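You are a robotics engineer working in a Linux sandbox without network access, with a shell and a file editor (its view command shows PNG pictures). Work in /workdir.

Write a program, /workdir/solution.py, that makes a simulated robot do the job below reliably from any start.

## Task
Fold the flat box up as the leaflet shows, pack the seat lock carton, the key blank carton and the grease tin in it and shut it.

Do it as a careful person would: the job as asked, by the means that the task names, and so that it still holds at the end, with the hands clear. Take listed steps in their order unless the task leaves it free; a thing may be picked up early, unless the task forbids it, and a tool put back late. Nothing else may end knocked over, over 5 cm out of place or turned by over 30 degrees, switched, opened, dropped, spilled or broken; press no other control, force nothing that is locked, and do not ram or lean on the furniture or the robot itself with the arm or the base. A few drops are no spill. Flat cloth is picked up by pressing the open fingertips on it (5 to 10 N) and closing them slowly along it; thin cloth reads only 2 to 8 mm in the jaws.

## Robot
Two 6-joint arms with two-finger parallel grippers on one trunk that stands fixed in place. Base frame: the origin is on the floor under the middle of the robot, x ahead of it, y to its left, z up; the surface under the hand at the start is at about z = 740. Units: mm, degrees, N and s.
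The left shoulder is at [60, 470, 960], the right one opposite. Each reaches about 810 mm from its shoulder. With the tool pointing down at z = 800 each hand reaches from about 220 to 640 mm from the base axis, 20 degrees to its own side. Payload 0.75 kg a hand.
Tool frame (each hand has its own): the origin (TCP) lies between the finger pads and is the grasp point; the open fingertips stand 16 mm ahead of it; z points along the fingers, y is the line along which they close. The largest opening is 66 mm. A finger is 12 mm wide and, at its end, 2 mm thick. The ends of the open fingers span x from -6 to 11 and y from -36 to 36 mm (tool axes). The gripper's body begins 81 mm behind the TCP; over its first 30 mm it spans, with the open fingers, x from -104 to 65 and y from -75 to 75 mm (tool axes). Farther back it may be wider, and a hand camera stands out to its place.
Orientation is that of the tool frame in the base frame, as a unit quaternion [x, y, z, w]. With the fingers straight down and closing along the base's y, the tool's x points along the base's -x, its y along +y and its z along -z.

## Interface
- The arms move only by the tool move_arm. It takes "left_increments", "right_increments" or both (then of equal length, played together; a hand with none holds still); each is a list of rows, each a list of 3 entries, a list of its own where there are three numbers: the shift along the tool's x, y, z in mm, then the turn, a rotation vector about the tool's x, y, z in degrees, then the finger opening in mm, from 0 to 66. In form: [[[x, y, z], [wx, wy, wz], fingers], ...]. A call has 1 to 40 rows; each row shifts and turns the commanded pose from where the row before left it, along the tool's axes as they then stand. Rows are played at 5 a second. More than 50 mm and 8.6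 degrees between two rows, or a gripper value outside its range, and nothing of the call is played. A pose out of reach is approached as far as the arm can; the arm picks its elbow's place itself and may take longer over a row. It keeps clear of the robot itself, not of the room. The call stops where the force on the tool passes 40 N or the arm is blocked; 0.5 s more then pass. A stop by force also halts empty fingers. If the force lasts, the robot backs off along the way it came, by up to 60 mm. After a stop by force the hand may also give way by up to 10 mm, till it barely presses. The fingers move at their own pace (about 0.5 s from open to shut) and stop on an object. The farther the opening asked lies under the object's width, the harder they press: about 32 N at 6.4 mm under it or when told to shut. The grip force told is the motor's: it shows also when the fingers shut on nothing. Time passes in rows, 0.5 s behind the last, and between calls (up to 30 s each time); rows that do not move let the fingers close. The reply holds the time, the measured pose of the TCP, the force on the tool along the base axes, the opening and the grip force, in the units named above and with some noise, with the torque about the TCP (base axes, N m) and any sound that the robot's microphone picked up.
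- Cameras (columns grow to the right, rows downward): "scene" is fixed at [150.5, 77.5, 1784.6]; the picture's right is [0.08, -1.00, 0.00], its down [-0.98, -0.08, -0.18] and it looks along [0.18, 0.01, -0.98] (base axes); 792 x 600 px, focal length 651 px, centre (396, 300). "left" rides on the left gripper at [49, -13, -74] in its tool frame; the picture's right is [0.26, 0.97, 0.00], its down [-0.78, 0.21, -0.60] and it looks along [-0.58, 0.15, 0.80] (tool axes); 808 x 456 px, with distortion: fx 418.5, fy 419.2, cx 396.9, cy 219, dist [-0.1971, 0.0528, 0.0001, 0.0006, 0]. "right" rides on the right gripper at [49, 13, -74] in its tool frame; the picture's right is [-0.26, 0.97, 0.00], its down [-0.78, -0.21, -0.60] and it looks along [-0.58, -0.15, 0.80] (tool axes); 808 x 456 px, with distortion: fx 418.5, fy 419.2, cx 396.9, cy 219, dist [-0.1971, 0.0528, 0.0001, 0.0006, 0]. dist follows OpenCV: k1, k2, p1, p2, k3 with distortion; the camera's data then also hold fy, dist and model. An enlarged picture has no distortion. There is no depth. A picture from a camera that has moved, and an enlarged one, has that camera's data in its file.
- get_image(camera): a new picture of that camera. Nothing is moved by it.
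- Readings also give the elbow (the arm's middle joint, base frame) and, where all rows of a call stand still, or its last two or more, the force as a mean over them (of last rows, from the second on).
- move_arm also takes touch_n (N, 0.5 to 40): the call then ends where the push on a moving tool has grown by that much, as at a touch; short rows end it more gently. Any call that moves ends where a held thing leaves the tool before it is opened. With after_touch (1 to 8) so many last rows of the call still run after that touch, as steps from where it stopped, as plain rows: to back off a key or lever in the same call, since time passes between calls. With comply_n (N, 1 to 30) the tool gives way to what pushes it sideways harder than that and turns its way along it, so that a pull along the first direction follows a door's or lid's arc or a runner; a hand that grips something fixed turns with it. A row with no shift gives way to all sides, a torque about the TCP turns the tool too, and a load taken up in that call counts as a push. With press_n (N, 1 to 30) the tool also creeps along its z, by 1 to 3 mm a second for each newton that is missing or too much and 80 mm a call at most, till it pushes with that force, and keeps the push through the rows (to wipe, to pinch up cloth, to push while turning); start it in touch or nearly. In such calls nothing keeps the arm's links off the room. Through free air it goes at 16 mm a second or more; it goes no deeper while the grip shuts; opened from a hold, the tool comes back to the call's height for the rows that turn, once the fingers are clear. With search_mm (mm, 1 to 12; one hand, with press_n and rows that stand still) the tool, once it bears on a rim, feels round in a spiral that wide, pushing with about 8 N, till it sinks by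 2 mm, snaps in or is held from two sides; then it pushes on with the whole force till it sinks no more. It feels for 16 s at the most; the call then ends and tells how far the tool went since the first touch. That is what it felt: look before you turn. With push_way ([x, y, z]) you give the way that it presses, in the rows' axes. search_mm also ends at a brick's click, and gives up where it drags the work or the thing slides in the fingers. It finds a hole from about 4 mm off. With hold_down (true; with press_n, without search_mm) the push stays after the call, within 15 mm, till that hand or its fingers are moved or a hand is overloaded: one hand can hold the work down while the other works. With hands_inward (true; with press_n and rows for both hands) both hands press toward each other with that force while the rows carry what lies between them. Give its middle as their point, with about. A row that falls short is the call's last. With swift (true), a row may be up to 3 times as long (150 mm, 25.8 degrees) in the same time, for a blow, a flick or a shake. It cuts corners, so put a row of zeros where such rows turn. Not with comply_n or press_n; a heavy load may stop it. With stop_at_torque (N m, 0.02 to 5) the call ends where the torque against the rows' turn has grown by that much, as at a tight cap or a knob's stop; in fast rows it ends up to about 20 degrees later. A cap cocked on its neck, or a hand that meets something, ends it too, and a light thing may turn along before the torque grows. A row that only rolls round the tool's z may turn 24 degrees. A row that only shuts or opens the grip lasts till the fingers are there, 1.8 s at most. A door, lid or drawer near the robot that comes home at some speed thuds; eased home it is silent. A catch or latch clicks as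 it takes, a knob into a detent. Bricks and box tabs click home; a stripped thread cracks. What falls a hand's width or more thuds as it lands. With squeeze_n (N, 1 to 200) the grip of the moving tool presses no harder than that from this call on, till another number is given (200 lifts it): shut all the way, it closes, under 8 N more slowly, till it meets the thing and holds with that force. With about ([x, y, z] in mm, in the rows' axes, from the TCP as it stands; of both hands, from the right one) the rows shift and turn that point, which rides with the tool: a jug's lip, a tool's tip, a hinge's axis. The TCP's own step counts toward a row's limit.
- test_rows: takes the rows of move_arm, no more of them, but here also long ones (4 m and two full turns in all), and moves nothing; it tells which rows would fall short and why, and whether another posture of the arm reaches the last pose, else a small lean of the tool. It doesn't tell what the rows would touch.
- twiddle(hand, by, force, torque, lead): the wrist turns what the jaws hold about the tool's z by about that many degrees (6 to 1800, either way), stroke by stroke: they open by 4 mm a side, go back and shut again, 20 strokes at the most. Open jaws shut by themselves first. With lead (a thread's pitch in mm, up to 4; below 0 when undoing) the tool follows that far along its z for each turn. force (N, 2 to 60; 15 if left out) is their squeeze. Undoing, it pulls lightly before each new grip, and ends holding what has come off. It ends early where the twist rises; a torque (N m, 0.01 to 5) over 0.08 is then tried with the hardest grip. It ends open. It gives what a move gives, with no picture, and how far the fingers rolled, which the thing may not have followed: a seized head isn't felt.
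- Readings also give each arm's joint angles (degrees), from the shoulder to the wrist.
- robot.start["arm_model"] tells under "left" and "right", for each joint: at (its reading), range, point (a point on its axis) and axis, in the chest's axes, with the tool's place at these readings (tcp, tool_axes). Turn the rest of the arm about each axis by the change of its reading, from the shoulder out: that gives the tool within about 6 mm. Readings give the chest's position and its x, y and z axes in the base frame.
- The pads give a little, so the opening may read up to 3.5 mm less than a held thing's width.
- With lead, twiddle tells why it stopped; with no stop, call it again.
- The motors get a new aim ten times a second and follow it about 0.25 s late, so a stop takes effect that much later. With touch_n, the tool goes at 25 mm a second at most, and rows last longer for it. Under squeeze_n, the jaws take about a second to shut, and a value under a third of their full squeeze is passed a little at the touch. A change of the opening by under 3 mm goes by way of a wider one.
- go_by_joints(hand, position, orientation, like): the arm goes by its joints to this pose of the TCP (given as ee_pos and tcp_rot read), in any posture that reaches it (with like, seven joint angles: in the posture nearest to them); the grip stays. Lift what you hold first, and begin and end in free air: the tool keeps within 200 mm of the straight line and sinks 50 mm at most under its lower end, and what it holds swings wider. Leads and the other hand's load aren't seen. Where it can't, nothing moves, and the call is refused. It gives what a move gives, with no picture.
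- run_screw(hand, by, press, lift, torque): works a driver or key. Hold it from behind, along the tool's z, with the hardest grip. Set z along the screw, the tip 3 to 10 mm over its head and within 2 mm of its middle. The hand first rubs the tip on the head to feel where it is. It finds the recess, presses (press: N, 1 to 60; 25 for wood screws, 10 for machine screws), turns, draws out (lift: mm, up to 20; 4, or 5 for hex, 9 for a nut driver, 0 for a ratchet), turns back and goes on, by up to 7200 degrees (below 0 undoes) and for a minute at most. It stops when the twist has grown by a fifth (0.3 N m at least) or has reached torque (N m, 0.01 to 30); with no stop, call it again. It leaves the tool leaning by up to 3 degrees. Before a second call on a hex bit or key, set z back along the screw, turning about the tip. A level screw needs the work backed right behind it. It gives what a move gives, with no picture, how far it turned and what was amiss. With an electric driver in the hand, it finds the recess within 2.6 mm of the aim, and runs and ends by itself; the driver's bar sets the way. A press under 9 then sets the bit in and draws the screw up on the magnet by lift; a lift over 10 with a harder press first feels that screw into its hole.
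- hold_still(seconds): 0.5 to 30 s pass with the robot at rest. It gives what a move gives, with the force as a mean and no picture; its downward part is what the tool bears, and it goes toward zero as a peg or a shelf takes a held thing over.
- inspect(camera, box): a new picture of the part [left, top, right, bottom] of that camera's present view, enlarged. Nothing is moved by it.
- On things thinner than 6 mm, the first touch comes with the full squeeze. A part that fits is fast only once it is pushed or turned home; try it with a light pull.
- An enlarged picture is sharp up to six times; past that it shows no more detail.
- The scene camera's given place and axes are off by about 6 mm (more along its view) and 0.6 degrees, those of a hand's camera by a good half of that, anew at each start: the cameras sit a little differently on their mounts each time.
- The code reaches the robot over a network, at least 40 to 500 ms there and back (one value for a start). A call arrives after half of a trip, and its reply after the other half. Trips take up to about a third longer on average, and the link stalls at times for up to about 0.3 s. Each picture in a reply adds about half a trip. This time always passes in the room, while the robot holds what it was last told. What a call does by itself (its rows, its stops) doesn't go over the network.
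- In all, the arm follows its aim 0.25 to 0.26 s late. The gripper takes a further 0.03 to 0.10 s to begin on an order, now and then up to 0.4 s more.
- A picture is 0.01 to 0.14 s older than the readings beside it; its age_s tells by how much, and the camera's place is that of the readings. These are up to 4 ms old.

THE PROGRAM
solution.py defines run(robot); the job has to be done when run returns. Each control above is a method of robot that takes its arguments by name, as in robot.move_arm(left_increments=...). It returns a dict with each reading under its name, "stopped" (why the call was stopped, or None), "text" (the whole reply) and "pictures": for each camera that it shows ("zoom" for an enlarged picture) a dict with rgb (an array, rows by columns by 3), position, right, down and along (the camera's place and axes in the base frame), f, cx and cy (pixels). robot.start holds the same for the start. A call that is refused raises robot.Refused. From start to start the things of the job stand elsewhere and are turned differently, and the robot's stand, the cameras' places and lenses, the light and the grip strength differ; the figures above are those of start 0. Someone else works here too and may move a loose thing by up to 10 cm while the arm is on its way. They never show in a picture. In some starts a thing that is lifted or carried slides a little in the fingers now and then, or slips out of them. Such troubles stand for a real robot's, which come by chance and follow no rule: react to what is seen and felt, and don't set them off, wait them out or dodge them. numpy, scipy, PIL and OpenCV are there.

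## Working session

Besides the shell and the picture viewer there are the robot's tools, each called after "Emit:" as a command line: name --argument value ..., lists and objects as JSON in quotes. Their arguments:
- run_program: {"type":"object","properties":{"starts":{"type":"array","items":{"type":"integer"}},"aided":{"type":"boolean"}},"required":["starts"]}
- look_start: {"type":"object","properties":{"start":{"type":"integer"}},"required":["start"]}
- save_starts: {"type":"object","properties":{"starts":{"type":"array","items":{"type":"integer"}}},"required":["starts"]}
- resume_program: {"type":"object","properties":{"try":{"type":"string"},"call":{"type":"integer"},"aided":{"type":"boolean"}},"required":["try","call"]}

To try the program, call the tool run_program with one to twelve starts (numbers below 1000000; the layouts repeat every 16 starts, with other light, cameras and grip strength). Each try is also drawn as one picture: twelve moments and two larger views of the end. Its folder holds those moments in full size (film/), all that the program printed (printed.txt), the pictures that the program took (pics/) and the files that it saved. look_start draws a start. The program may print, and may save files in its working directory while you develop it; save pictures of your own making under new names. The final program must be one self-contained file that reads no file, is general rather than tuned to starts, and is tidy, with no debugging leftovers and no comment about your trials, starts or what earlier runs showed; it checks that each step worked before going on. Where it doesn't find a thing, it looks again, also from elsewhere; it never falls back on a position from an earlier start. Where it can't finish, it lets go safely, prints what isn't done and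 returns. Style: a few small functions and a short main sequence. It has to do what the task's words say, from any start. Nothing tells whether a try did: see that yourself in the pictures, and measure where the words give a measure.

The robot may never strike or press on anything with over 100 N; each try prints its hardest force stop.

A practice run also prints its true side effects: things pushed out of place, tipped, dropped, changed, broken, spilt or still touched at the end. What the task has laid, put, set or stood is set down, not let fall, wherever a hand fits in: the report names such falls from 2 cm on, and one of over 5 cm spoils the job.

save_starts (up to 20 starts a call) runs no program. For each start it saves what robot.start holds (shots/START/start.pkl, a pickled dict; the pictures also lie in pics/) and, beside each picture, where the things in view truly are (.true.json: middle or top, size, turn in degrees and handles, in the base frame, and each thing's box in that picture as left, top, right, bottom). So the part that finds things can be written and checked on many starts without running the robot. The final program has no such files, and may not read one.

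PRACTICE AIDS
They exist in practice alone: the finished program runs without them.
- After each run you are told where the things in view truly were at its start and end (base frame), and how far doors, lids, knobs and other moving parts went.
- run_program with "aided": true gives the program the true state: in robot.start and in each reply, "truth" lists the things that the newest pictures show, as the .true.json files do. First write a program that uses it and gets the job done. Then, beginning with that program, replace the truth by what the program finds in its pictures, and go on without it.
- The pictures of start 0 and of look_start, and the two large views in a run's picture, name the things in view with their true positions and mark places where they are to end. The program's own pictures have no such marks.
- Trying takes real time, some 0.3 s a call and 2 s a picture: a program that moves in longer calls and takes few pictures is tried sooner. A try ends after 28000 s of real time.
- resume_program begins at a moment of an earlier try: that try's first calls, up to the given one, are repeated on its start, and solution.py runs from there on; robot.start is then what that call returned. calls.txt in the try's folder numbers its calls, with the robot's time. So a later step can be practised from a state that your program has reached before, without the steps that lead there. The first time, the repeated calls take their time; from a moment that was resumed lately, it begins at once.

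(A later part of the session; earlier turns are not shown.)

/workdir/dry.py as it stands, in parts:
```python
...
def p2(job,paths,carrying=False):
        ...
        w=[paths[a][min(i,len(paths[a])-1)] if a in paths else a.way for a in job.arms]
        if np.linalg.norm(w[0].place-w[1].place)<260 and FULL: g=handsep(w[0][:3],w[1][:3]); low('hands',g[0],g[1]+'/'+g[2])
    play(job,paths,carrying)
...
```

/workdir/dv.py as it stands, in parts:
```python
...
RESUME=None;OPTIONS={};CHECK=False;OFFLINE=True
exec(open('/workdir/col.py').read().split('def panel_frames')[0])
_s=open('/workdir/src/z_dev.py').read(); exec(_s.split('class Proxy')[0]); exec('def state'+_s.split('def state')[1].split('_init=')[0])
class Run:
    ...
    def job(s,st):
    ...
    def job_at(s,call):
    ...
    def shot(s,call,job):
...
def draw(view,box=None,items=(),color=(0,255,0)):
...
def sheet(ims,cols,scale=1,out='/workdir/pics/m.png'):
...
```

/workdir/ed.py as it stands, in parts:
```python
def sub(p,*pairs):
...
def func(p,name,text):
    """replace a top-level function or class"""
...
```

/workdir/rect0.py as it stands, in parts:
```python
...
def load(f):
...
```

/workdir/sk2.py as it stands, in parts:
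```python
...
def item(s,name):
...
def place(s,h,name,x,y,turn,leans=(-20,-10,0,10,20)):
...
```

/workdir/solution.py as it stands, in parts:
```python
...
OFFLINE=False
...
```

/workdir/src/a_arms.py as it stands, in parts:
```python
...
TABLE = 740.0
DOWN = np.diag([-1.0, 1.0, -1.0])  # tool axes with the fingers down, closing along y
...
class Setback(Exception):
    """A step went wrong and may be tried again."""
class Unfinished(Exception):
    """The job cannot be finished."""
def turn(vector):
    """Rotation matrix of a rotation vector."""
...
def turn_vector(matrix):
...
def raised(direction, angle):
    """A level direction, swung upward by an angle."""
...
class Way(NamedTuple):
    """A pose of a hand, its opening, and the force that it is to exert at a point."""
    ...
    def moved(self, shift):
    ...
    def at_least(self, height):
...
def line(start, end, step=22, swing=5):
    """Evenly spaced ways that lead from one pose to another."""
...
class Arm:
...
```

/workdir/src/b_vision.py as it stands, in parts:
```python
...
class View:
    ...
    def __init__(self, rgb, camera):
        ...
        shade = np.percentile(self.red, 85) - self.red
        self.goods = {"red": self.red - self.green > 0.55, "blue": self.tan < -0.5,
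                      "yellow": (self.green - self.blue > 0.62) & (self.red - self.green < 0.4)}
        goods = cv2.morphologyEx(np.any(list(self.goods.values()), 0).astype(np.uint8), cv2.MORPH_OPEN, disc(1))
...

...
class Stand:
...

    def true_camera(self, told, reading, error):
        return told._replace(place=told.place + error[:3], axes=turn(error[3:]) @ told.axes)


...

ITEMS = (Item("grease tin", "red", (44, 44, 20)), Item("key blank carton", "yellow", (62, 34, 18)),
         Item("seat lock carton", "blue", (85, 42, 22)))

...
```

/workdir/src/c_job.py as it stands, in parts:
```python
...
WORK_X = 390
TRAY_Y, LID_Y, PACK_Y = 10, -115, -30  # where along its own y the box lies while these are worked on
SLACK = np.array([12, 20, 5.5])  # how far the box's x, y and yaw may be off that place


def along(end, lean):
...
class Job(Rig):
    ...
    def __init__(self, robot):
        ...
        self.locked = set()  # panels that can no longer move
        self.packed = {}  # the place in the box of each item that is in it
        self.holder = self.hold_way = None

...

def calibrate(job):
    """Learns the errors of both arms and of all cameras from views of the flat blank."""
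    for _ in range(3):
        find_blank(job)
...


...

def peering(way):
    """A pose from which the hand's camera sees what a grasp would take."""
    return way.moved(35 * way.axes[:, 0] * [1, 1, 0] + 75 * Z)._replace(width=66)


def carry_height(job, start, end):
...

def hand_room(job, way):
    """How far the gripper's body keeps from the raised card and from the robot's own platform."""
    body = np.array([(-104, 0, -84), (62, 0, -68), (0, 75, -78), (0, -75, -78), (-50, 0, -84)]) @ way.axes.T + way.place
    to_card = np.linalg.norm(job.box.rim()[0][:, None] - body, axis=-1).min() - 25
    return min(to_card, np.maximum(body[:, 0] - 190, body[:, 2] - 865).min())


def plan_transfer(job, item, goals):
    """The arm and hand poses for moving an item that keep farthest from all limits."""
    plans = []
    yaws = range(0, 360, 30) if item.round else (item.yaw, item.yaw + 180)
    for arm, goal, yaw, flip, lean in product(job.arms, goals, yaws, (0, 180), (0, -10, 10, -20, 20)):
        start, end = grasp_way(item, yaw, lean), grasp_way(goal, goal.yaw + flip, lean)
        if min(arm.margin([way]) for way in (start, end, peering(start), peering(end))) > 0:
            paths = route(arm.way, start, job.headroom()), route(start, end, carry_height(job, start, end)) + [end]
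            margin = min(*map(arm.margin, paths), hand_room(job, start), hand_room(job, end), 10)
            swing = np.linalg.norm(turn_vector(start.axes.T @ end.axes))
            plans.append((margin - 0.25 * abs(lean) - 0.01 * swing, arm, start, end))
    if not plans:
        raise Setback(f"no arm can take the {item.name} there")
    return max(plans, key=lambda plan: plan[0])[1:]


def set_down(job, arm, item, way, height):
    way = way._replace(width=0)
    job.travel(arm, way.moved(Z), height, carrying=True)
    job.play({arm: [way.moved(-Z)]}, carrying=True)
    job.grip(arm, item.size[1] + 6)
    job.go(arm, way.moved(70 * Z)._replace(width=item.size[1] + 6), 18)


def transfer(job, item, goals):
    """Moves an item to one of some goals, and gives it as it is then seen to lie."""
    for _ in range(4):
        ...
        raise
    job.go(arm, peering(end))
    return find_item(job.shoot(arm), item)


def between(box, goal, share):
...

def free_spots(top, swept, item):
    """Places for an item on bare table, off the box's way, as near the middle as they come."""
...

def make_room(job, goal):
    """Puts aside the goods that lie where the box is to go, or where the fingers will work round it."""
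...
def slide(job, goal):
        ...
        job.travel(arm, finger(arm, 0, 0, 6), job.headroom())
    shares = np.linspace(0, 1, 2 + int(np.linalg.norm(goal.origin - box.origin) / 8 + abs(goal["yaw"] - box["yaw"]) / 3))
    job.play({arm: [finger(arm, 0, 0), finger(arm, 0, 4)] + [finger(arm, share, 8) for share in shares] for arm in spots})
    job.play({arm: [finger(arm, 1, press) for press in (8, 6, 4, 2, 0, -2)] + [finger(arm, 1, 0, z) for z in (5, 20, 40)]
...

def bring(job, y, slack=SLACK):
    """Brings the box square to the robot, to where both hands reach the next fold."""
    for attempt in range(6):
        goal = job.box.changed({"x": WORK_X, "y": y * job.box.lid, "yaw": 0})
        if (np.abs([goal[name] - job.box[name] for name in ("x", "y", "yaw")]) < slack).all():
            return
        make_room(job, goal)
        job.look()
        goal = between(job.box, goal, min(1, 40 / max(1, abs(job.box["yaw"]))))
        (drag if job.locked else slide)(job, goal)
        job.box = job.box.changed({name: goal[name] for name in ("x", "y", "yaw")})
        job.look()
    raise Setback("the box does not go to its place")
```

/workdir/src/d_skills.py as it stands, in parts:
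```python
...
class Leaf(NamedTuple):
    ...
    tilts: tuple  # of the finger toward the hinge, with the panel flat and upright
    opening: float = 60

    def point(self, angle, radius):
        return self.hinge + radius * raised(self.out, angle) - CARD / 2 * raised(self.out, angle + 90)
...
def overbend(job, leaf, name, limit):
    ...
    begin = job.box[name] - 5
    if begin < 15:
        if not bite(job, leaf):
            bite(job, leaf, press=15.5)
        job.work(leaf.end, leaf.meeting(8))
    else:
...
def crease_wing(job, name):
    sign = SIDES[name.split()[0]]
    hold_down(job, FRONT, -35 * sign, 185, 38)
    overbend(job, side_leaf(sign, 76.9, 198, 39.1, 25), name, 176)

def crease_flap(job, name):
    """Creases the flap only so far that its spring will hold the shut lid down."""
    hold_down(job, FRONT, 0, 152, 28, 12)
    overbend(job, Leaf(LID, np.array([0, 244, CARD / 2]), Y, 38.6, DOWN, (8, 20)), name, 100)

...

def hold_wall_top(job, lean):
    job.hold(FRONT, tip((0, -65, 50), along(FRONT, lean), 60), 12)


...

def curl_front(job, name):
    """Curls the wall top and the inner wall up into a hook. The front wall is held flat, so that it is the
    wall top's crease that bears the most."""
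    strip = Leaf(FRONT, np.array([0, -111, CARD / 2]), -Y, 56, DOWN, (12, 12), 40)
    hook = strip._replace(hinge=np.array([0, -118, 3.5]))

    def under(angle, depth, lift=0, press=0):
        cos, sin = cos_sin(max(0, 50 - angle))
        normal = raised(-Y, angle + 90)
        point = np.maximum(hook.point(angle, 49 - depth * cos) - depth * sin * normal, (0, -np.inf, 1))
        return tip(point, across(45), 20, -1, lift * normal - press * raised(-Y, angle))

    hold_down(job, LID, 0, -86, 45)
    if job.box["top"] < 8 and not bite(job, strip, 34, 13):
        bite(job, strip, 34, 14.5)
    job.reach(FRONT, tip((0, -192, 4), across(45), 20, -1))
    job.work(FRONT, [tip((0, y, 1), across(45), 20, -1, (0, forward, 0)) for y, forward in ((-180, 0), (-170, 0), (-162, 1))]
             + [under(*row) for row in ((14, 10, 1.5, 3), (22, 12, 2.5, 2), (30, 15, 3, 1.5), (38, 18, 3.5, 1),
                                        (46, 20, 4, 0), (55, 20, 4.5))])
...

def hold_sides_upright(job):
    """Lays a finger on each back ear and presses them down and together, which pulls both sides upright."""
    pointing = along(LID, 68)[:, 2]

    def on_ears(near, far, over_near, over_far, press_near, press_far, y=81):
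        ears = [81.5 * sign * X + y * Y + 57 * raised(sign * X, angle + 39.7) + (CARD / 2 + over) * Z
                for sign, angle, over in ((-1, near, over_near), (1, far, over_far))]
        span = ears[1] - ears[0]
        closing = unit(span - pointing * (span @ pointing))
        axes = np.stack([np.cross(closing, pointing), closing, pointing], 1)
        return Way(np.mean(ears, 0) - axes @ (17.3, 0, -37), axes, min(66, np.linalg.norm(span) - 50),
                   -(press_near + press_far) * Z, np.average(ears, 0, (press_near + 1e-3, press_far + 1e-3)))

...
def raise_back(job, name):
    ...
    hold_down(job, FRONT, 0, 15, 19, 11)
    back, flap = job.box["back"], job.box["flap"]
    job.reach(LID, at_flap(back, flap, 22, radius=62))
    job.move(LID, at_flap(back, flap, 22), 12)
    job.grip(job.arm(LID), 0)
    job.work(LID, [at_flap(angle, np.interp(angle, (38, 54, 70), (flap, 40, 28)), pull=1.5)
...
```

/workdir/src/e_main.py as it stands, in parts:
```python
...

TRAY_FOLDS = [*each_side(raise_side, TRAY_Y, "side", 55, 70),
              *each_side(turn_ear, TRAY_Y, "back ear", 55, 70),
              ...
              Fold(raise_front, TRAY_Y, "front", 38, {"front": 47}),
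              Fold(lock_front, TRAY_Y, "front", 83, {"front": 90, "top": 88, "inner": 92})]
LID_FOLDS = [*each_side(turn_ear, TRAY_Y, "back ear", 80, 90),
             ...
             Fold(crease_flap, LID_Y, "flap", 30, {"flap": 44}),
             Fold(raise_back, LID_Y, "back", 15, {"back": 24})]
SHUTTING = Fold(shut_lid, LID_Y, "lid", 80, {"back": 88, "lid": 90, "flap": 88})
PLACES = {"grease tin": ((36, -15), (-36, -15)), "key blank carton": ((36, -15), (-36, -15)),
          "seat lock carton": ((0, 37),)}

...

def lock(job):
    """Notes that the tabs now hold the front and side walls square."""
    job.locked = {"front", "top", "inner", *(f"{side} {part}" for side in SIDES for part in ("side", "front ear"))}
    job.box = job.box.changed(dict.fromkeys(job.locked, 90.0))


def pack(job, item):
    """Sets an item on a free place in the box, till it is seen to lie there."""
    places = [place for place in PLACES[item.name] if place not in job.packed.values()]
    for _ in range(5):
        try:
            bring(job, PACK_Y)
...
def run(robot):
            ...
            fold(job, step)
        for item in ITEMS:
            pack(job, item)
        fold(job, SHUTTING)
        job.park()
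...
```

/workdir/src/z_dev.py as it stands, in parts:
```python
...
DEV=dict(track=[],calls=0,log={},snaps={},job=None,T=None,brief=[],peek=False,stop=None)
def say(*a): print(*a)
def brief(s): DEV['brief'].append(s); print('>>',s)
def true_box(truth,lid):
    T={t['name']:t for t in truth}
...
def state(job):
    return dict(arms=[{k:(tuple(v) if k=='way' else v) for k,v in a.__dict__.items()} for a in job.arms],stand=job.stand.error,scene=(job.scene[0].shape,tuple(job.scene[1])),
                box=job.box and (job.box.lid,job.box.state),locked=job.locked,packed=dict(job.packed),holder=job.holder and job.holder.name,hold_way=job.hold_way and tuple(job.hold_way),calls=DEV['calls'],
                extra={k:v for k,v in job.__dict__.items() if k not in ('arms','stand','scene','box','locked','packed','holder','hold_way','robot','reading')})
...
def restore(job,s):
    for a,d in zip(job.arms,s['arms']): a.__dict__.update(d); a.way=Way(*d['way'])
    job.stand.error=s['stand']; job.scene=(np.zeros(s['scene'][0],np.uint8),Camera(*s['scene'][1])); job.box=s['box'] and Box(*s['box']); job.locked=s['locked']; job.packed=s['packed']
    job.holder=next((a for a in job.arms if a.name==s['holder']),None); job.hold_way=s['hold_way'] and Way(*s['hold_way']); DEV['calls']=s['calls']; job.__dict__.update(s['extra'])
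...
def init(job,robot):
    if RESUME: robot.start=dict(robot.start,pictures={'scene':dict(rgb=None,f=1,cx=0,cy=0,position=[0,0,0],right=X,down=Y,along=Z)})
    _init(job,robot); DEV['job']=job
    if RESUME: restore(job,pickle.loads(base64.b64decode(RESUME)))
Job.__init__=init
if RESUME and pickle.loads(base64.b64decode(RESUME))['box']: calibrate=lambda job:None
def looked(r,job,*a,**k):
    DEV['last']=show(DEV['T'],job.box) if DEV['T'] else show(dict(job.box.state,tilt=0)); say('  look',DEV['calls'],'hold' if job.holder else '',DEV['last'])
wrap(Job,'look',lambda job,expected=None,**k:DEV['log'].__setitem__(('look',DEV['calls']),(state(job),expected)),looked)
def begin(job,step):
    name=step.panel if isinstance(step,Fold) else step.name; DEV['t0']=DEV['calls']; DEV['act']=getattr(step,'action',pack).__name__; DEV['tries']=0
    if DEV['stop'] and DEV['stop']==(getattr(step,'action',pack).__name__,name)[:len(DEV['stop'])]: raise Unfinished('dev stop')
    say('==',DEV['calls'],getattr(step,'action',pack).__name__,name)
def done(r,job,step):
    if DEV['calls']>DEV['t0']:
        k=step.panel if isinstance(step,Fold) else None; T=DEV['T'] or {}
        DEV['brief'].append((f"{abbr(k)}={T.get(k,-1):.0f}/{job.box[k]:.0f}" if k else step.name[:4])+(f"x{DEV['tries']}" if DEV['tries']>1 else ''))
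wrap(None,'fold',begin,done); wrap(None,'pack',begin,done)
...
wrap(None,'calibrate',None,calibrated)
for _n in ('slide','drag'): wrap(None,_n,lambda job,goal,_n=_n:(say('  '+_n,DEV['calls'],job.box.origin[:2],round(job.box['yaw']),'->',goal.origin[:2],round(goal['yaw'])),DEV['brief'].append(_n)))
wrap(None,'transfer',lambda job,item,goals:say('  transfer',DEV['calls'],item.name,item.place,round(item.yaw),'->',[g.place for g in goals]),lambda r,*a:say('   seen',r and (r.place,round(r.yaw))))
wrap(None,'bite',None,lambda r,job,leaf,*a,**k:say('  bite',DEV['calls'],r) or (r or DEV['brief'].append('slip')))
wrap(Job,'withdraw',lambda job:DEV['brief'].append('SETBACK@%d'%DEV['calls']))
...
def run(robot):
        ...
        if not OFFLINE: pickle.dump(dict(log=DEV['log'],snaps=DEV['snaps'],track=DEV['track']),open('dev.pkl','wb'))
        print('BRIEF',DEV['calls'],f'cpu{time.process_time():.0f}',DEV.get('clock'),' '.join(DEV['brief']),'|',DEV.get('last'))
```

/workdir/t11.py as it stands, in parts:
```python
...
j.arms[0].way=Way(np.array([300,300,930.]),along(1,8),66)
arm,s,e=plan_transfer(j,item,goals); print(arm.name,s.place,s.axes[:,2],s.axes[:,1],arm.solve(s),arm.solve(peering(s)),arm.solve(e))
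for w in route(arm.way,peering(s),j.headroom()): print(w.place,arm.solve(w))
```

```bash
cd /workdir; cp -r src src_058; head -3 runs/058_start3/calls.txt; sed -n 276,280p runs/058_start3/calls.txt | cut -c1-200; cat > /tmp/e1.py <<'E'
from ed import *
sub('d',
("""    opening: float = 60
""","""    opening: float = 60
    press: float = 14  # against the edge, for enough friction to lift it
"""),
("""    if begin < 15:
        if not bite(job, leaf):
            bite(job, leaf, press=15.5)
""","""    if begin < 15:
        bite(job, leaf, 40)
"""),
("""    hold_down(job, FRONT, 0, 152, 28, 12)
    overbend(job, Leaf(LID, np.array([0, 244, CARD / 2]), Y, 38.6, DOWN, (8, 20)), name, 100)""",
"""    hold_down(job, FRONT, 0, 152, 28, 16)
    overbend(job, Leaf(LID, np.array([0, 244, CARD / 2]), Y, 38.6, DOWN, (12, 20), 32, 17), name, 100)"""),
("hold_down(job, FRONT, -35 * sign, 185, 38)","hold_down(job, FRONT, -35 * sign, 192, 38)"),
("side_leaf(sign, 76.9, 198, 39.1, 25)","side_leaf(sign, 76.9, 194, 39.1, 25)"),
("""def hold_wall_top(job, lean):
    job.hold(FRONT, tip((0, -65, 50), along(FRONT, lean), 60), 12)
""","""def hold_wall_top(job, lean, y=-65, force=12):
    job.hold(FRONT, tip((0, y, 50), along(FRONT, lean), 60), force)
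"""),
("""    hold_sides_upright(job)
    job.reach(FRONT, tip((0, -130, 68), across(25), 52, 1))
    job.work(FRONT, [tip((0, -115, 69), across(25), 52, 1)] + [roll(*row) for row in (
        (42, 55, 33, 25, 30, 0), (49, 62, 33, 25, 20, 1), (56, 68, 34, 25, 15, 1.5), (63, 74, 34, 25, 10, 2),
        (70, 79, 35, 24, 6, 2.5), (76, 84, 36, 20, 4, 3))])
    job.work(FRONT, [roll(82, 92, 37, 14, 3, 3), roll(88, 100, 37, 8, 2, 3)])
    arm = job.arm(FRONT)
    for ways in ([roll(90, 112, 36, 3, 0, 3), roll(90, 125, 36, -2, -1, 3)],
                 [press(-37, 24, -4, -1, 5), press(-41, 20, -6, -1, 7), press(-44, 17, -6, -1, 8)],
                 [press(-44, 12, -6, -1, 10), press(-44, 7, -6, -1, 12), press(-44, CARD, -6, -1, 12)],
                 [press(-48, CARD, -6, -1, 6), press(-52, CARD, -6, -1, 4)],
""","""    if job.box["front"] < 35:
        raise_front(job, name)
        job.release()
        job.look({"front": 47})
    hold_sides_upright(job)
    job.reach(FRONT, tip((0, -130, 68), across(25), 52, 1))
    job.work(FRONT, [tip((0, -115, 69), across(25), 52, 1)] + [roll(*row) for row in (
        (42, 55, 31, 25, 30, 0), (49, 62, 31, 25, 20, 1), (56, 68, 31, 25, 15, 1.5), (63, 74, 32, 25, 10, 2),
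        (70, 79, 32, 24, 6, 2.5), (76, 84, 33, 20, 4, 3))])
    job.work(FRONT, [roll(82, 92, 33, 14, 3, 3), roll(88, 100, 33, 8, 2, 3)])
    arm = job.arm(FRONT)
    for ways in ([roll(90, 112, 33, 3, 0, 3), roll(90, 125, 33, -2, -1, 3)],
                 [press(-39, 26, -4, -1, 5), press(-43, 22, -6, -1, 7), press(-46, 18, -6, -1, 8)],
                 [press(-46, 12, -6, -1, 10), press(-46, 7, -6, -1, 12), press(-46, CARD, -6, -1, 12)],
                 [press(-49, CARD, -6, -1, 6), press(-52, CARD, -6, -1, 4)],
"""))
func('d','bite','''
def bite(job, leaf, top):
    """Lifts a flat panel by friction on its edge, far enough that it stays a little off the table."""
    start, lift = leaf.point(0, leaf.length + 6), np.clip(215 / leaf.length, 4.5, 5.5)
    for press in (leaf.press, leaf.press + 1.5):
        job.reach(leaf.end, leaf.finger(start + 5 * Z))
        job.work(leaf.end, leaf.meeting(press))
        job.work(leaf.end, [leaf.edge(top * k, 0, press, lift * min(1, 1.8 * k)) for k in (.1, .25, .4, .6, .8, 1)])
        held = job.reading[job.arm(leaf.end).name + "_grip_force"] > 1
        job.work(leaf.end, [leaf.edge(top, 0, press / 2, lift / 2), leaf.edge(top), leaf.edge(top).moved(12 * leaf.out),
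                            leaf.finger(start + 10 * Z), leaf.finger(start + 4 * Z)])
        if held:
            return
    raise Setback("the finger slips off the card's edge")
''')
func('d','curl_front','''
def curl_front(job, name):
    """Curls the wall top and the inner wall up into a hook. The finger lifts close to the wall top's crease,
    so that this one gives and not the inner wall's beside it."""
    def under(angle, radius, lift=0):
        point, inward = on_panel(FRONT, (2, angle - 2), radius)
        return tip(point, across(47), np.interp(radius, (20, 30), (30, 20)), -1, lift * inward)

    hold_down(job, LID, 0, -96, 45, 17)
    if job.box["top"] < 8:
        bite(job, Leaf(FRONT, np.array([0, -111, CARD / 2]), -Y, 56, DOWN, (12, 12), 32, 16.5), 33)
    job.reach(FRONT, tip((0, -192, 4), across(47), 30, -1))
    job.work(FRONT, [tip((0, y, 1), across(47), 30, -1, (0, forward, forward / 2)) for y, forward in (
        (-180, 0), (-170, 0), (-162, 1), (-154, 2), (-147, 3.5), (-140, 5), (-134, 6))])
    job.work(FRONT, [under(*row) for row in ((25, 17, 6), (35, 16, 8), (45, 16, 10), (55, 16, 10), (65, 17, 9))])
    job.work(FRONT, [under(*row) for row in ((80, 21, 6.5), (94, 26, 5), (106, 31, 4), (118, 35, 3.5))])
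    job.work(FRONT, [under(angle, 39) for angle in (105, 90, 75, 60, 48)] + [under(46, radius) for radius in (52, 67)])
''')
sub('c',
("""SLACK = np.array([12, 20, 5.5])  # how far the box's x, y and yaw may be off that place
""","""SLACK = np.array([12, 20, 5.5])  # how far the box's x, y and yaw may be off that place
WORK_AREAS = ((160, -200, 250), (75, -310, 300))  # half width and ends of what box and hands take up on the table
"""),
("""        self.packed = {}  # the place in the box of each item that is in it
""","""        self.packed = set()  # names of the items that have been set into the box
"""))
func('c','search','''
def search(job, items):
    """Finds some items, looking from one place after another."""
    found = dict.fromkeys(items)
    for view in job.survey():
        found = {item: seen or find_item(view, item) for item, seen in found.items()}
        if all(found.values()):
            return list(found.values())
    raise Unfinished(" and ".join(f"the {item.name}" for item in items if not found[item]) + " cannot be found")
''')
func('c','peering','''
def peering(way):
    """A pose from which the hand's camera sees what a grasp would take."""
    return way.moved(way.axes @ (35, 0, -75)).at_least(80)._replace(width=66)
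''')
func('c','plan_transfer','''
def plan_transfer(job, item, goals):
    """The arm and hand poses for moving an item that keep farthest from all limits, leaning no more than needed."""
    plans = []
    yaws = range(0, 360, 30) if item.round else (item.yaw, item.yaw + 180)
    for lean in (0, -10, 10, -20, 20, -30, 30, -40, 40):
        if plans and max(plan[0] for plan in plans) > 10 - 0.25 * abs(lean):
            break
        for arm, goal, yaw, flip in product(job.arms, goals, yaws, (0, 180)):
            start, end = grasp_way(item, yaw, lean), grasp_way(goal, goal.yaw + flip, lean)
            if min(arm.margin([way]) for way in (start, end, peering(start))) > 0:
                paths = (route(arm.way, peering(start), job.headroom()) + line(peering(start), start),
                         route(start, end, carry_height(job, start, end)) + [end, end.at_least(job.headroom())])
                margin = min(*map(arm.margin, paths), hand_room(job, start), hand_room(job, end), 10)
                swing = np.linalg.norm(turn_vector(start.axes.T @ end.axes))
                plans += [(margin - 0.25 * abs(lean) - 0.01 * swing, arm, start, end)] * int(margin > 0)
    if not plans:
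        raise Setback(f"no arm can take the {item.name} there")
    return max(plans, key=lambda plan: plan[0])[1:]
''')
func('c','set_down','''
def set_down(job, arm, item, way, height):
    way = way._replace(width=0)
    job.travel(arm, way.moved(Z), height, carrying=True)
    job.play({arm: [way.moved(-Z)]}, carrying=True)
    if arm.measured(job.reading)[2] > way.place[2] + 10:
        raise Setback(f"something is in the way of the {item.name}")
    job.grip(arm, item.size[1] + 6)
    job.go(arm, way.moved(70 * Z)._replace(width=item.size[1] + 6), 18)
''')
sub('c',
('''    """Moves an item to one of some goals, and gives it as it is then seen to lie."""''','''    """Has a close look at an item and moves it to one of some goals. If it cannot get there, it is put back."""'''),
("""        raise
    job.go(arm, peering(end))
    return find_item(job.shoot(arm), item)
""","""        raise
"""))
func('c','free_spots','''
def free_spots(top, taken, item):
    """Some places for an item on bare table, off the area that is taken, as near the middle as they come."""
    rim = grown(taken, 8) & ~taken & top.clear
    tones = np.stack([top.tan, top.red - top.green, top.green], -1)
    bare = (abs(tones - np.median(tones[rim], axis=0)) < (0.09, 0.04, 0.4)).all(-1)
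    room = np.ones(((item.size[0] + 24) // 4, (item.size[1] + 40) // 4), np.uint8)
    fits = cv2.erode(np.uint8(bare | grown(top.covered([item.corners()]), 3)), room, borderValue=0)
    fits &= cv2.erode(np.uint8(~grown(taken, 4)), room)
    places = top.camera.on_plane(np.argwhere(fits)[:, ::-1].astype(float), TABLE)
    order = np.linalg.norm((places - (440, np.copysign(260, item.place[1]), TABLE)) * (1.5, 1, 1), axis=1).argsort()
    return [item._replace(place=place, yaw=0.0) for place in places[order[:40:13]]]
''')
func('c','make_room','''
def station(job, y):
    """The box square to the robot, at some y of its own."""
    return job.box.changed({"x": WORK_X, "y": y * job.box.lid, "yaw": 0})


def make_room(job, y):
    """Puts aside the goods that lie on the box's way to a station, or where the hands will work round it."""
    solids = [corners for share in np.linspace(0, 1, 8) for corners in between(job.box, station(job, y), share).slabs()]
    solids += [np.array([(WORK_X + x, end * job.box.lid, TABLE) for x in (-half, half) for end in ends])
               for half, *ends in WORK_AREAS]
    for _ in range(8):
        top = next(job.survey()).from_above()
        taken = top.covered(solids)
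        goods = search(job, [item for item in ITEMS if item.name not in job.packed])
        hindering = [item for item in goods if (top.covered([item.corners()]) & grown(taken, 2)).any()]
        if not hindering:
            return
        try:
            transfer(job, hindering[0], free_spots(top, taken, hindering[0]))
        except Setback as setback:
            print(f"Putting the {hindering[0].name} aside: {setback}")
            job.withdraw()
    raise Unfinished("no room could be made for the box")
''')
func('c','drag','''
def stages(box, goal, step):
    """Shares of the way to a goal, about a step apart."""
    return np.linspace(0, 1, 2 + int((np.linalg.norm(goal.origin - box.origin) + 3 * abs(goal["yaw"] - box["yaw"])) / step))


def plan_drag(job, goal):
    """The arm and its path for drawing the box along by a raised side, or None."""
    plans, slant = [], 0 if job.locked else 10
    for arm, (side, sign), lean in product(job.arms, SIDES.items(), (0, 15, 30, 40)):
        axes = turn(slant * sign * Y) @ along(arm.side * job.box.lid, lean)
        way = tip(81.5 * sign * X + 32 * raised(sign * X, 90 - slant), axes, 50)
        path = [between(job.box, goal, share).world(way) for share in stages(job.box, goal, 15)]
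        whole = route(arm.way, path[0], job.headroom()) + path + [path[-1].at_least(job.headroom())]
        margin = min(arm.margin(whole), hand_room(job.box, path[0]), hand_room(goal, path[-1]), 10)
        if job.box[side + " side"] > 50 and margin > 0:
            plans.append((margin - 0.1 * lean, arm, path))
    return max(plans, key=lambda plan: plan[0])[1:] if plans else None


def drag(job, arm, path):
    job.travel(arm, path[0], job.headroom())
    try:
        job.grip(arm, 0, squeeze=12)
        job.play({arm: [way._replace(width=0) for way in path]})
    finally:
        job.grip(arm, 40)
    job.go(arm, arm.way.moved(45 * Z))
''')
func('c','bring','''
def bring(job, y, slack=SLACK):
    """Brings the box to a station, where both hands reach the next fold."""
    for _ in range(6):
        if (np.abs([station(job, y)[name] - job.box[name] for name in ("x", "y", "yaw")]) < slack).all():
            return
        make_room(job, y)
        job.look()
        goal = between(job.box, station(job, y), min(1, 40 / max(1, abs(job.box["yaw"]))))
        plan = plan_drag(job, goal)
        if plan:
            drag(job, *plan)
        else:
            slide(job, goal)
        job.box = goal
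        job.look()
    raise Setback("the box does not go to its place")
''')
sub('c',
("""def hand_room(job, way):""","""def hand_room(box, way):"""),
("""    to_card = np.linalg.norm(job.box.rim()[0][:, None] - body, axis=-1).min() - 25""","""    to_card = np.linalg.norm(box.rim()[0][:, None] - body, axis=-1).min() - 25"""),
("hand_room(job, start), hand_room(job, end), 10)","hand_room(job.box, start), hand_room(job.box, end), 10)"),
("""    shares = np.linspace(0, 1, 2 + int(np.linalg.norm(goal.origin - box.origin) / 8 + abs(goal["yaw"] - box["yaw"]) / 3))
""","""    shares = stages(box, goal, 8)
"""))
sub('a',
("""    def true_camera(self, told, reading, error):
""","""    def measured(self, reading):
        \"\"\"Where the TCP truly is.\"\"\"
        return self.true_pose(self.inverse(*self.read(reading)), self.error)[0]

    def true_camera(self, told, reading, error):
"""))
sub('b',
('''ITEMS = (Item("grease tin", "red", (44, 44, 20)), Item("key blank carton", "yellow", (62, 34, 18)),
         Item("seat lock carton", "blue", (85, 42, 22)))''',
'''ITEMS = (Item("seat lock carton", "blue", (85, 42, 22)), Item("key blank carton", "yellow", (62, 34, 18)),
         Item("grease tin", "red", (44, 44, 20)))'''))
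sub('e',
('''TRAY_FOLDS = [''','''WALLS = [*(f"{side} {part}" for part in ("side", "front ear") for side in SIDES), "front", "top", "inner"]
TRAY_FOLDS = ['''),
('''Fold(lock_front, TRAY_Y, "front", 83, {"front": 90, "top": 88, "inner": 92})]''','''Fold(lock_front, TRAY_Y, "front", 83, dict.fromkeys(WALLS, 90))]'''),
('''PLACES = {"grease tin": ((36, -15), (-36, -15)), "key blank carton": ((36, -15), (-36, -15)),
          "seat lock carton": ((0, 37),)}''','''PLACES = {"seat lock carton": (0, 37, 0), "key blank carton": (-34, -19, 0), "grease tin": (33, -17, 90)}  # x, y, yaw'''),
("""        calibrate(job)
""","""        calibrate(job)
        make_room(job, TRAY_Y)
"""),
("""        for item in ITEMS:
            pack(job, item)
""","""        pack(job)
"""))
func('e','lock','''
def lock(job):
    """Presses on the wall top till both tabs have clicked home. They then hold the front and side walls square."""
    job.locked = set(WALLS)
    job.box = job.box.changed(dict.fromkeys(WALLS, 90.0))
    for y, force in ((-64.5, 12), (-63.5, 14), (-63, 15)):
        if job.clicks < 2:
            hold_wall_top(job, 25, y, force)
            job.release()
            job.look()
''')
func('e','pack','''
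def packed_place(job, item):
    x, y, yaw = PLACES[item.name]
    return item._replace(place=job.box.origin + job.box.axes @ (x, y, CARD), yaw=job.box["yaw"] + yaw)


def pack(job):
    """Sets the items on their places in the box, one by one, till all are seen to lie there."""
    for _ in range(12):
        try:
            bring(job, PACK_Y)
            goods = search(job, ITEMS)
            job.look()
            job.packed -= {item.name for item in goods if np.linalg.norm(item.place - packed_place(job, item).place) > 15}
            waiting = [item for item in goods if item.name not in job.packed]
            if not waiting:
                return
            transfer(job, waiting[0], [packed_place(job, waiting[0])])
            job.packed.add(waiting[0].name)
        except Setback as setback:
            print(f"Packing: {setback}")
            job.withdraw()
    raise Unfinished("the goods do not go into the box")
''')
E
python3 /tmp/e1.py 2>&1 || PYTHONPATH=. python3 /tmp/e1.py
```

```text
1 4.4 s move_arm
2 5.2 s go_by_joints
3 6.1 s go_by_joints
276 470.4 s inspect
277 470.6 s get_image
278 470.8 s get_image
279 475.8 s move_arm
280 477.8 s move_arm
```

```bash
cd /workdir; diff -rq src src_058; ls /tmp/ed.py 2>&1; echo $PYTHONPATH; python3 - <<'E'
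import re
s=open('src/z_dev.py').read()
s=s.replace("def say(*a): print(*a)","LOG=[]\ndef say(*a): LOG.append(' '.join(map(str,a)))")
s=s.replace("def brief(s): DEV['brief'].append(s); print('>>',s)\n","")
s=s.replace("""    for a,d in zip(job.arms,s['arms']): a.__dict__.update(d); a.way=Way(*d['way'])""","""    for a,d in zip(job.arms,s['arms']): a.__dict__.update(d); a.way=Way(*d['way']); a.opening=d.get('opening',a.way.width)
    job.clicks=2*bool(s['locked'])""")
s=s.replace("job.packed=s['packed']","job.packed=set(s['packed'])").replace("packed=dict(job.packed)","packed=set(job.packed)")
s=s.replace("""    if RESUME: restore(job,pickle.loads(base64.b64decode(RESUME)))
Job.__init__=init
if RESUME and pickle.loads(base64.b64decode(RESUME))['box']: calibrate=lambda job:None
""","""    if RESUME:
        S=[(t,pickle.loads(base64.b64decode(b))) for t,b in RESUME]
        restore(job,min(S,key=lambda ts:abs(ts[0]-robot.start['clock'])+sum(abs(d['joints']-a.joints).sum() for d,a in zip(ts[1]['arms'],job.arms)))[1])
        DEV['resumed']=DEV['calls']
        if job.locked: TRAY_FOLDS.clear()
        DEV['skip']=True
Job.__init__=init
if RESUME: calibrate=lambda job:None
_room=make_room
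def make_room(job,y):
    if not DEV.pop('skip',False): say('  room',DEV['calls']); _room(job,y)
_print=print
def print(*a,**k): say('PRINT',DEV['calls'],*a); _print(DEV['calls'],*a,**k)
""")
s=s.replace("""def begin(job,step):
    name=step.panel if isinstance(step,Fold) else step.name;""","""def begin(job,step=None):
    name=step.panel if step else 'goods';""")
s=s.replace("def done(r,job,step):","def done(r,job,step=None):").replace("else step.name[:4])","else 'packed')")
s=s.replace("""for _n in ('slide','drag'): wrap(None,_n,lambda job,goal,_n=_n:(say('  '+_n,DEV['calls'],job.box.origin[:2],round(job.box['yaw']),'->',goal.origin[:2],round(goal['yaw'])),DEV['brief'].append(_n)))""",
"""for _n in ('slide','drag'): wrap(None,_n,lambda job,*a,_n=_n:(say('  '+_n,DEV['calls'],job.box.origin[:2],round(job.box['yaw']),*([a[0].name] if _n=='drag' else [])),DEV['brief'].append(_n)))
wrap(None,'lock',lambda job:DEV.update(act='lock'),lambda r,job:DEV['brief'].append(f"clicks{job.clicks}:{(DEV['T'] or {}).get('top',-1):.0f}+{(DEV['T'] or {}).get('inner',-1):.0f}"))""")
s=s.replace(""",lambda r,*a:say('   seen',r and (r.place,round(r.yaw))))""",""",lambda r,job,item,goals:DEV['brief'].append(item.name[:4]))""")
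s=s.replace("""wrap(None,'bite',None,lambda r,job,leaf,*a,**k:say('  bite',DEV['calls'],r) or (r or DEV['brief'].append('slip')))""",
"""wrap(Leaf,'meeting',lambda leaf,press:press>leaf.press and (say('  slip',DEV['calls']),DEV['brief'].append('slip')))""")
s=s.replace("""        print('BRIEF',""","""        if not OFFLINE: open('log.txt','w').write('\\n'.join(LOG))
        _print('BRIEF',""")
s=s.replace("""(f"x{DEV['tries']}" if DEV['tries']>1 else ''))""","""(f"+{T.get('inner',-1):.0f}" if k=='top' else '')+(f"x{DEV['tries']}" if DEV['tries']>1 else ''))""")
open('src/z_dev.py','w').write(s)
s=open('build').read()
a=s.index("        run,call="); b=s.index("    opt=")
s=s[:a]+"""        res=[]
        for rc in a['resume'].split(','):
            run,call=rc.split(':'); d=glob.glob(f'runs/{run}*')[0]; snaps=pickle.load(open(d+'/dev.pkl','rb'))['snaps']
            key=max(k for k in snaps if k[0]<=int(call)); t=[float(l.split()[1]) for l in open(d+'/calls.txt') if l.split()[0]==str(key[0])][0]
            res.append((t,base64.b64encode(snaps[key]).decode())); print('resume',os.path.basename(d),key,t)
"""+s[b:]
open('build','w').write(s)
E
timeout 500 python3 dry.py
```

```text
Files src/a_arms.py and src_058/a_arms.py differ
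Files src/b_vision.py and src_058/b_vision.py differ
Files src/c_job.py and src_058/c_job.py differ
Files src/d_skills.py and src_058/d_skills.py differ
Files src/e_main.py and src_058/e_main.py differ
ls: cannot access '/tmp/ed.py': No such file or directory
raise_side far side        joint 0 lJ2; jump 44 l; table 35 rail; body 76 l; hands 32 f-1/rail;
raise_side near side       joint 10 lJ5; jump 53 r; table 35 rail; body -7 l; hands 19 rail/rail;
turn_ear far back ear      joint 7 lJ2; jump 46 l; table 37 rail; body 76 r; hands 10 d405/d405;
turn_ear near back ear     joint 7 lJ5; jump 50 l; table 37 rail; body -27 l; hands 10 d405/d405;
turn_ear far front ear     joint -1 rJ3; jump 41 r; table 37 rail; body 76 l; hands 35 rail/d405;
turn_ear near front ear    joint 7 rJ5; jump 52 r; table 37 rail; body -27 r; hands 37 rail/d405;
curl_front top             joint 8 lJ2; jump 45 r; table 16 rail; body 76 l; hands 4 f-1/f1;
raise_front front          joint 18 lJ5; jump 47 r; table 41 rail; body 76 l; hands 22 rail/f1;
lock_front front           joint 3 rJ3; jump 45 r; table 10 cam; body 76 l; hands 29 f1/rail;
crease_wing far wing       joint 6 lJ2; jump 47 l; table 31 rail; body 76 r; hands 19 f-1/f1;
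crease_wing near wing      joint 3 rJ2; jump 50 r; table 31 rail; body -9 l; hands 3 rail/rail;
crease_flap flap           joint 13 rJ2; jump 52 r; table 51 rail; body 76 r; hands 27 rail/rail;
raise_back back            joint -21 lJ3; jump 23 l; table 25 rail; body 76 r; hands 57 rail/wrist;
shut_lid lid               joint 12 lJ6; jump 37 r; table 26 cam; body 75 l; hands 32 f1/f1;
```

```bash
cd /workdir; timeout 550 python3 dry2.py
```

```text
raise_side far side          2l2   5l2   8l2  10l2  12l2  14l2  15l2 | -21l3  -3l3   2l2   5l2   7l2   9l2  11l2 |
raise_side near side        18l5  16l5  14l5  12l5  10l5   9l5   7l5 |  19r2  18l5  16l5  14l5  13l5  10r2   8r2 |
turn_ear far back ear        9l2  11l2  13l2  15l2  16l2  18l2  19l2 |  -2l3   5l2   8l2  10l2  12l2  14l2  15l2 |
turn_ear near back ear      10l5   9l5   8l5   7l5   7l5   7l5   7l5 |  12l5  11l5  10l5  10l5   9l5   9l5   9l5 |
turn_ear far front ear      17r2  16r2  14r2  12r2  10r2   8r2   5r2 |  13r2  11r2   9r2   7r2   4r3  -6r3 -21r3 |
turn_ear near front ear      7r5   7r5   7r5   8r5   9r5  10r5  11r5 |   9r5   9r5  10r5  10r5  11r5  12r5  13r5 |
curl_front top               7l2  10l2  12l2  14l2  16l2  18l2  19l5 |   4l2   7l2   9l2  12l2  14l2  15l2  17l2 |
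raise_front front           20l5  19l5  19l5  19l5  19l5  19l5  19l5 |  20l2  22l2  22l5  22l5  21l5  21l5  21r2 |
lock_front front            18l6  16l6  15l6  14l6  13r2   9r2   2r3 |  -3r3  18r2  15r2  12r2   9r2   1r3 -21r3 |
turn_ear far back ear       13l2  15l2  18l2  20l2  22l2  23r5  24r5 |   8l2  11l2  14l2  16l2  18l2  20l2  22l2 |
turn_ear near back ear      19l5  18l5  17l5  17l5  16l5  16l5  15l5 |  22l5  21l5  20l5  19l5  19l5  18l5  18l5 |
crease_wing far wing         8l2  11l2  12l2  14l2  16l2  14r2  11r2 |   2l2   5l2   8l2  10l2  12l2  11r2   8r2 |
crease_wing near wing       17l5  15l5  13l5  11r2   9r2   6r2   2r2 |  10r3  12r2  10r2   8r2   5r2   1r2  -5r3 |
crease_flap flap            -3r3  23r2  21r2  19r2  17r2  14r2  12r2 |  22r2  20r2  18r2  16r2  14r2  11r2   8r2 |
raise_back back            -21l3 -21l3 -21l3 -21l3 -21l3 -21l3  -9l3 | -21l3 -21l3 -21l3 -21l3 -21l3 -21l3 -21l3 |
shut_lid lid                11l2  15l2  14l6  13l6  13l6  12l6  11l6 |   4l3  11l2  14l2  17l2  17l6  16l6  15l6 |
```

```bash
cd /workdir; python3 - <<'E'
from ed import *
sub('e',('Fold(raise_back, LID_Y,','Fold(raise_back, PACK_Y,'))
E
timeout 550 python3 dry2.py | grep back; python3 dry3.py
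```

```text
turn_ear far back ear        9l2  11l2  13l2  15l2  16l2  18l2  19l2 |  -2l3   5l2   8l2  10l2  12l2  14l2  15l2 |
turn_ear near back ear      10l5   9l5   8l5   7l5   7l5   7l5   7l5 |  12l5  11l5  10l5  10l5   9l5   9l5   9l5 |
turn_ear far back ear       13l2  15l2  18l2  20l2  22l2  23r5  24r5 |   8l2  11l2  14l2  16l2  18l2  20l2  22l2 |
turn_ear near back ear      19l5  18l5  17l5  17l5  16l5  16l5  15l5 |  22l5  21l5  20l5  19l5  19l5  18l5  18l5 |
raise_back back            -21l3   1l3  11l3  18l3  21r2  19r2  17r2 | -21l3 -21l3  -1l3   9l3  16l3  16r2  13r2 |
raise_side far side0         [-57. -23.] [157.  55.]
raise_side near side0        [-154.  -47.] [66. 24.]
turn_ear far back ear0       [-12. -78.] [140. 121.]
turn_ear near back ear0      [-140.  -78.] [ 21. 121.]
turn_ear far front ear0      [ -12. -121.] [140.  78.]
turn_ear near front ear0     [-140. -121.] [21. 78.]
curl_front top0              [ -19. -306.] [32. 36.]
raise_front front0           [ -12. -189.] [21. 74.]
lock_front front0            [-31. -85.] [ 38. 146.]
turn_ear far back ear7       [36. 18.] [ 64. 108.]
turn_ear near back ear7      [-64.  18.] [-36. 108.]
crease_wing far wing7        [-50. 138.] [145. 221.]
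crease_wing near wing7       [-142.  138.] [ 62. 211.]
crease_flap flap7            [-12. 115.] [ 21. 312.]
raise_back back7             [-19. -12.] [ 27. 381.]
shut_lid lid7                [-26.  79.] [ 26. 333.]
```

```bash
cd /workdir; python3 - <<'E'
from ed import *
sub('c',('TRAY_Y, LID_Y, PACK_Y = 10, -115, -30','TRAY_Y, LID_Y, PACK_Y = 10, -115, -5'),('np.array([12, 20, 5.5])','np.array([10, 15, 5])'),('(75, -310, 300)','(75, -310, 310)'))
sub('d',("""    back, flap = job.box["back"], job.box["flap"]
    job.reach(LID, at_flap(back, flap, 22, radius=62))
    job.move(LID, at_flap(back, flap, 22), 12)
""","""    back, flap = job.box["back"], max(job.box["flap"], 48)
    job.reach(LID, at_flap(back, flap, 30, radius=62))
    job.move(LID, at_flap(back, flap, 30), 12)
"""),("side_leaf(sign, 76.9, 194, 39.1, 25)","side_leaf(sign, 76.9, 194, 39.1, 29)"))
E
sed -i "s/low('hands',g\[0\],g\[1\]+'\/'+g\[2\])/low('hands',g[0],g[1]+'\/'+g[2]+str((w[1].place-job.box.origin).round()))/" dry.py; python3 dry.py crease_wing curl_front raise_back
```

```text
curl_front top             joint 10 lJ2; jump 45 r; table 16 rail; body 76 l; hands 4 f-1/f1[   3. -106.   53.];
lock_front front           joint 19 lJ2; jump 52 l; table 87 rail; body 76 l; hands -42 rail/d405[  0. -64.  68.];
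crease_wing far wing       joint 9 lJ2; jump 48 l; table 31 rail; body 76 r; hands 23 f-1/f1[-32. 182.  15.];
crease_wing near wing      joint 5 rJ2; jump 51 l; table 31 rail; body -6 l; hands 10 rail/rail[ 38. 182.  15.];
raise_back back            joint 14 rJ2; jump 32 l; table 34 rail; body 55 l; hands 25 rail/rail[ 38.  72. 100.];
```

```bash
cd /workdir; sed -i 's/hold_down(job, LID, 0, -96, 45, 17)/hold_down(job, LID, 0, -92, 45, 17)/' src/d_skills.py; cat > t15.py <<'E'
exec(open('dv.py').read())
R=Run(sys.argv[1]); j=R.job_at(60); ims=[]
for c in map(int,sys.argv[2].split(',')):
    v=R.shot(c,j); t=[t for t in R.log[c]['truth'] if 'tin' in t['name']][0]; p=v.camera.project(np.array(t['centre'],float)).astype(int)
    s=np.s_[max(0,p[1]-90):p[1]+90,max(0,p[0]-90):p[0]+90]
    im=draw(v,None,[find_item(v,ITEMS[2])]); ims+=[im[s],np.uint8(np.clip((v.red-v.green)*200,0,255))[s],np.uint8(v.goods['red']*255)[s]]
    print(c,np.percentile((v.red-v.green)[s],[10,30,50,70,80,90,95,99]).round(2))
sheet(ims,6,1.6)
E
python3 t15.py 058_start0 558,568,578,588
```

```text
558 [0.1 0.1 0.1 0.1 0.3 0.5 0.7 0.9]
568 [0.1 0.1 0.1 0.1 0.3 0.5 0.7 0.9]
578 [0.1 0.1 0.1 0.1 0.3 0.5 0.7 0.9]
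588 [0.1 0.1 0.1 0.1 0.2 0.5 0.7 0.9]
```

View /workdir/pics/m.png

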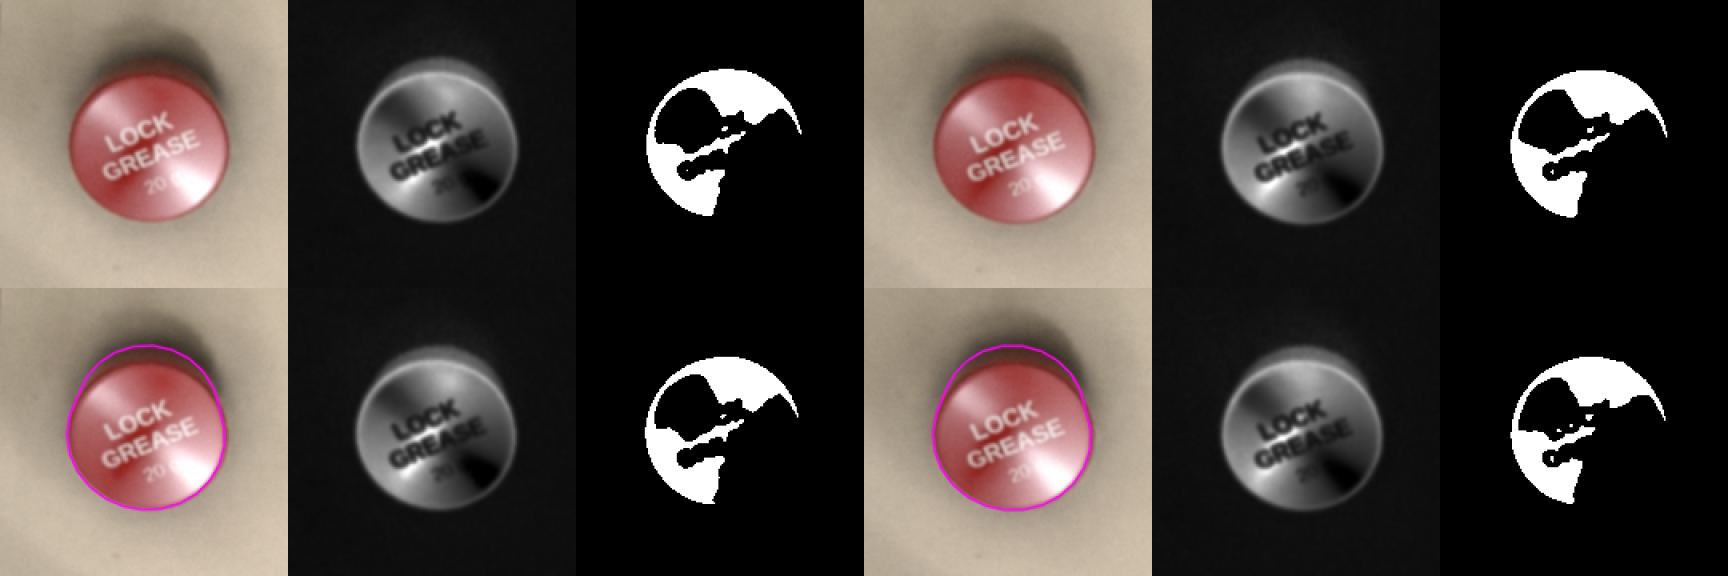

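```bash
cd /workdir; python3 - <<'E'
from ed import *
sub('b',("""        self.goods = {"red": self.red - self.green > 0.55, "blue": self.tan < -0.5,
""","""        pink = self.red - 2 * self.green + self.blue  # alike for card and table
        self.goods = {"red": (pink - np.median(pink[shade < 0.65]) > 0.2) & (self.red - self.green > 0.2),
                      "blue": self.tan < -0.5,
"""))
E
python3 t15.py 058_start0 558,568,578,588; python3 t14.py 058_start0 058_start3 058_start4 058_start5
```

```text
558 [0.1 0.1 0.1 0.1 0.3 0.5 0.7 0.9]
568 [0.1 0.1 0.1 0.1 0.3 0.5 0.7 0.9]
578 [0.1 0.1 0.1 0.1 0.3 0.5 0.7 0.9]
588 [0.1 0.1 0.1 0.1 0.2 0.5 0.7 0.9]
058_start0 56 right  blue- red-
058_start0 66 right  red-
058_start0 410 right  blue- red-
058_start0 420 right  blue- red-
058_start0 425 right  yellow- red-
058_start0 435 right  yellow[ 9.7  0.8 -6.9] 1 red-
058_start0 558 left  blue- yellow-
058_start0 568 left  blue- yellow-
058_start0 578 left  blue- yellow-
058_start0 588 left  blue- yellow-
058_start0 598 left  blue- yellow-
058_start0 55 missed 20 [2.2 0.7 1.4 0.8]
058_start3 56 left  blue- yellow-
058_start3 66 left  blue- yellow-
058_start3 71 right  blue- red-
058_start3 81 right  blue- red-
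058_start3 34 missed 8 [0.7 0.4 0.8 1.2]
058_start4 334 left  blue- yellow-
058_start4 344 left  blue- yellow-
058_start4 349 left  blue- yellow-
058_start4 359 left  blue- yellow-
058_start4 536 left  blue- yellow-
058_start4 546 left  blue- yellow-
058_start4 548 scene  red[ 2.8  6.8 -2.9] 0
058_start4 555 right  blue- red-
058_start4 565 right  blue-
058_start4 567 scene  yellow[ 4.4  8.4 -3.7] -2 red[ 2.8  6.9 -3. ] 0
058_start4 574 left  blue-
058_start4 577 left  blue- red-
058_start4 580 scene  yellow[ 4.5  8.6 -3.7] -2 red[ 2.8  6.9 -3. ] 0
058_start4 587 left  blue-
058_start4 590 left  blue- red-
058_start4 593 scene  yellow[ 4.4  8.4 -3.7] -2 red[ 2.8  6.8 -3. ] 0
058_start4 600 left  blue-
058_start4 603 left  blue- red-
058_start4 606 scene  yellow[ 4.4  8.4 -3.7] -2 red[ 2.8  6.8 -3. ] 0
058_start4 613 left  blue-
058_start4 616 left  blue- red-
058_start4 60 missed 27 [1.3 2.8 1.2 0.7]
058_start5 64 left  blue[  3.4 -11.2  -0.7] 4 yellow[  4.2 -14.3  -1.1] -2 red-
058_start5 68 left  blue- yellow[ 2.2 -9.  -1.3] -2 red-
058_start5 70 left  blue- yellow- red-
058_start5 74 left  blue- yellow- red-
058_start5 87 right  blue- yellow- red[-0.8  7.3 -0.4] 0
058_start5 91 right  blue- yellow- red[-1.9  3.7 -0.1] 0
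058_start5 93 right  blue- yellow- red-
058_start5 97 right  blue- yellow[ 3.9 -2.5 -0.7] -1 red-
058_start5 105 right  blue[ 4.3  0.3 -3.3] 1 yellow- red-
058_start5 115 right  yellow- red-
058_start5 382 right  yellow- red-
058_start5 392 right  yellow- red-
058_start5 43 missed 26 [2.2 3.5 0.8 0.9]
```

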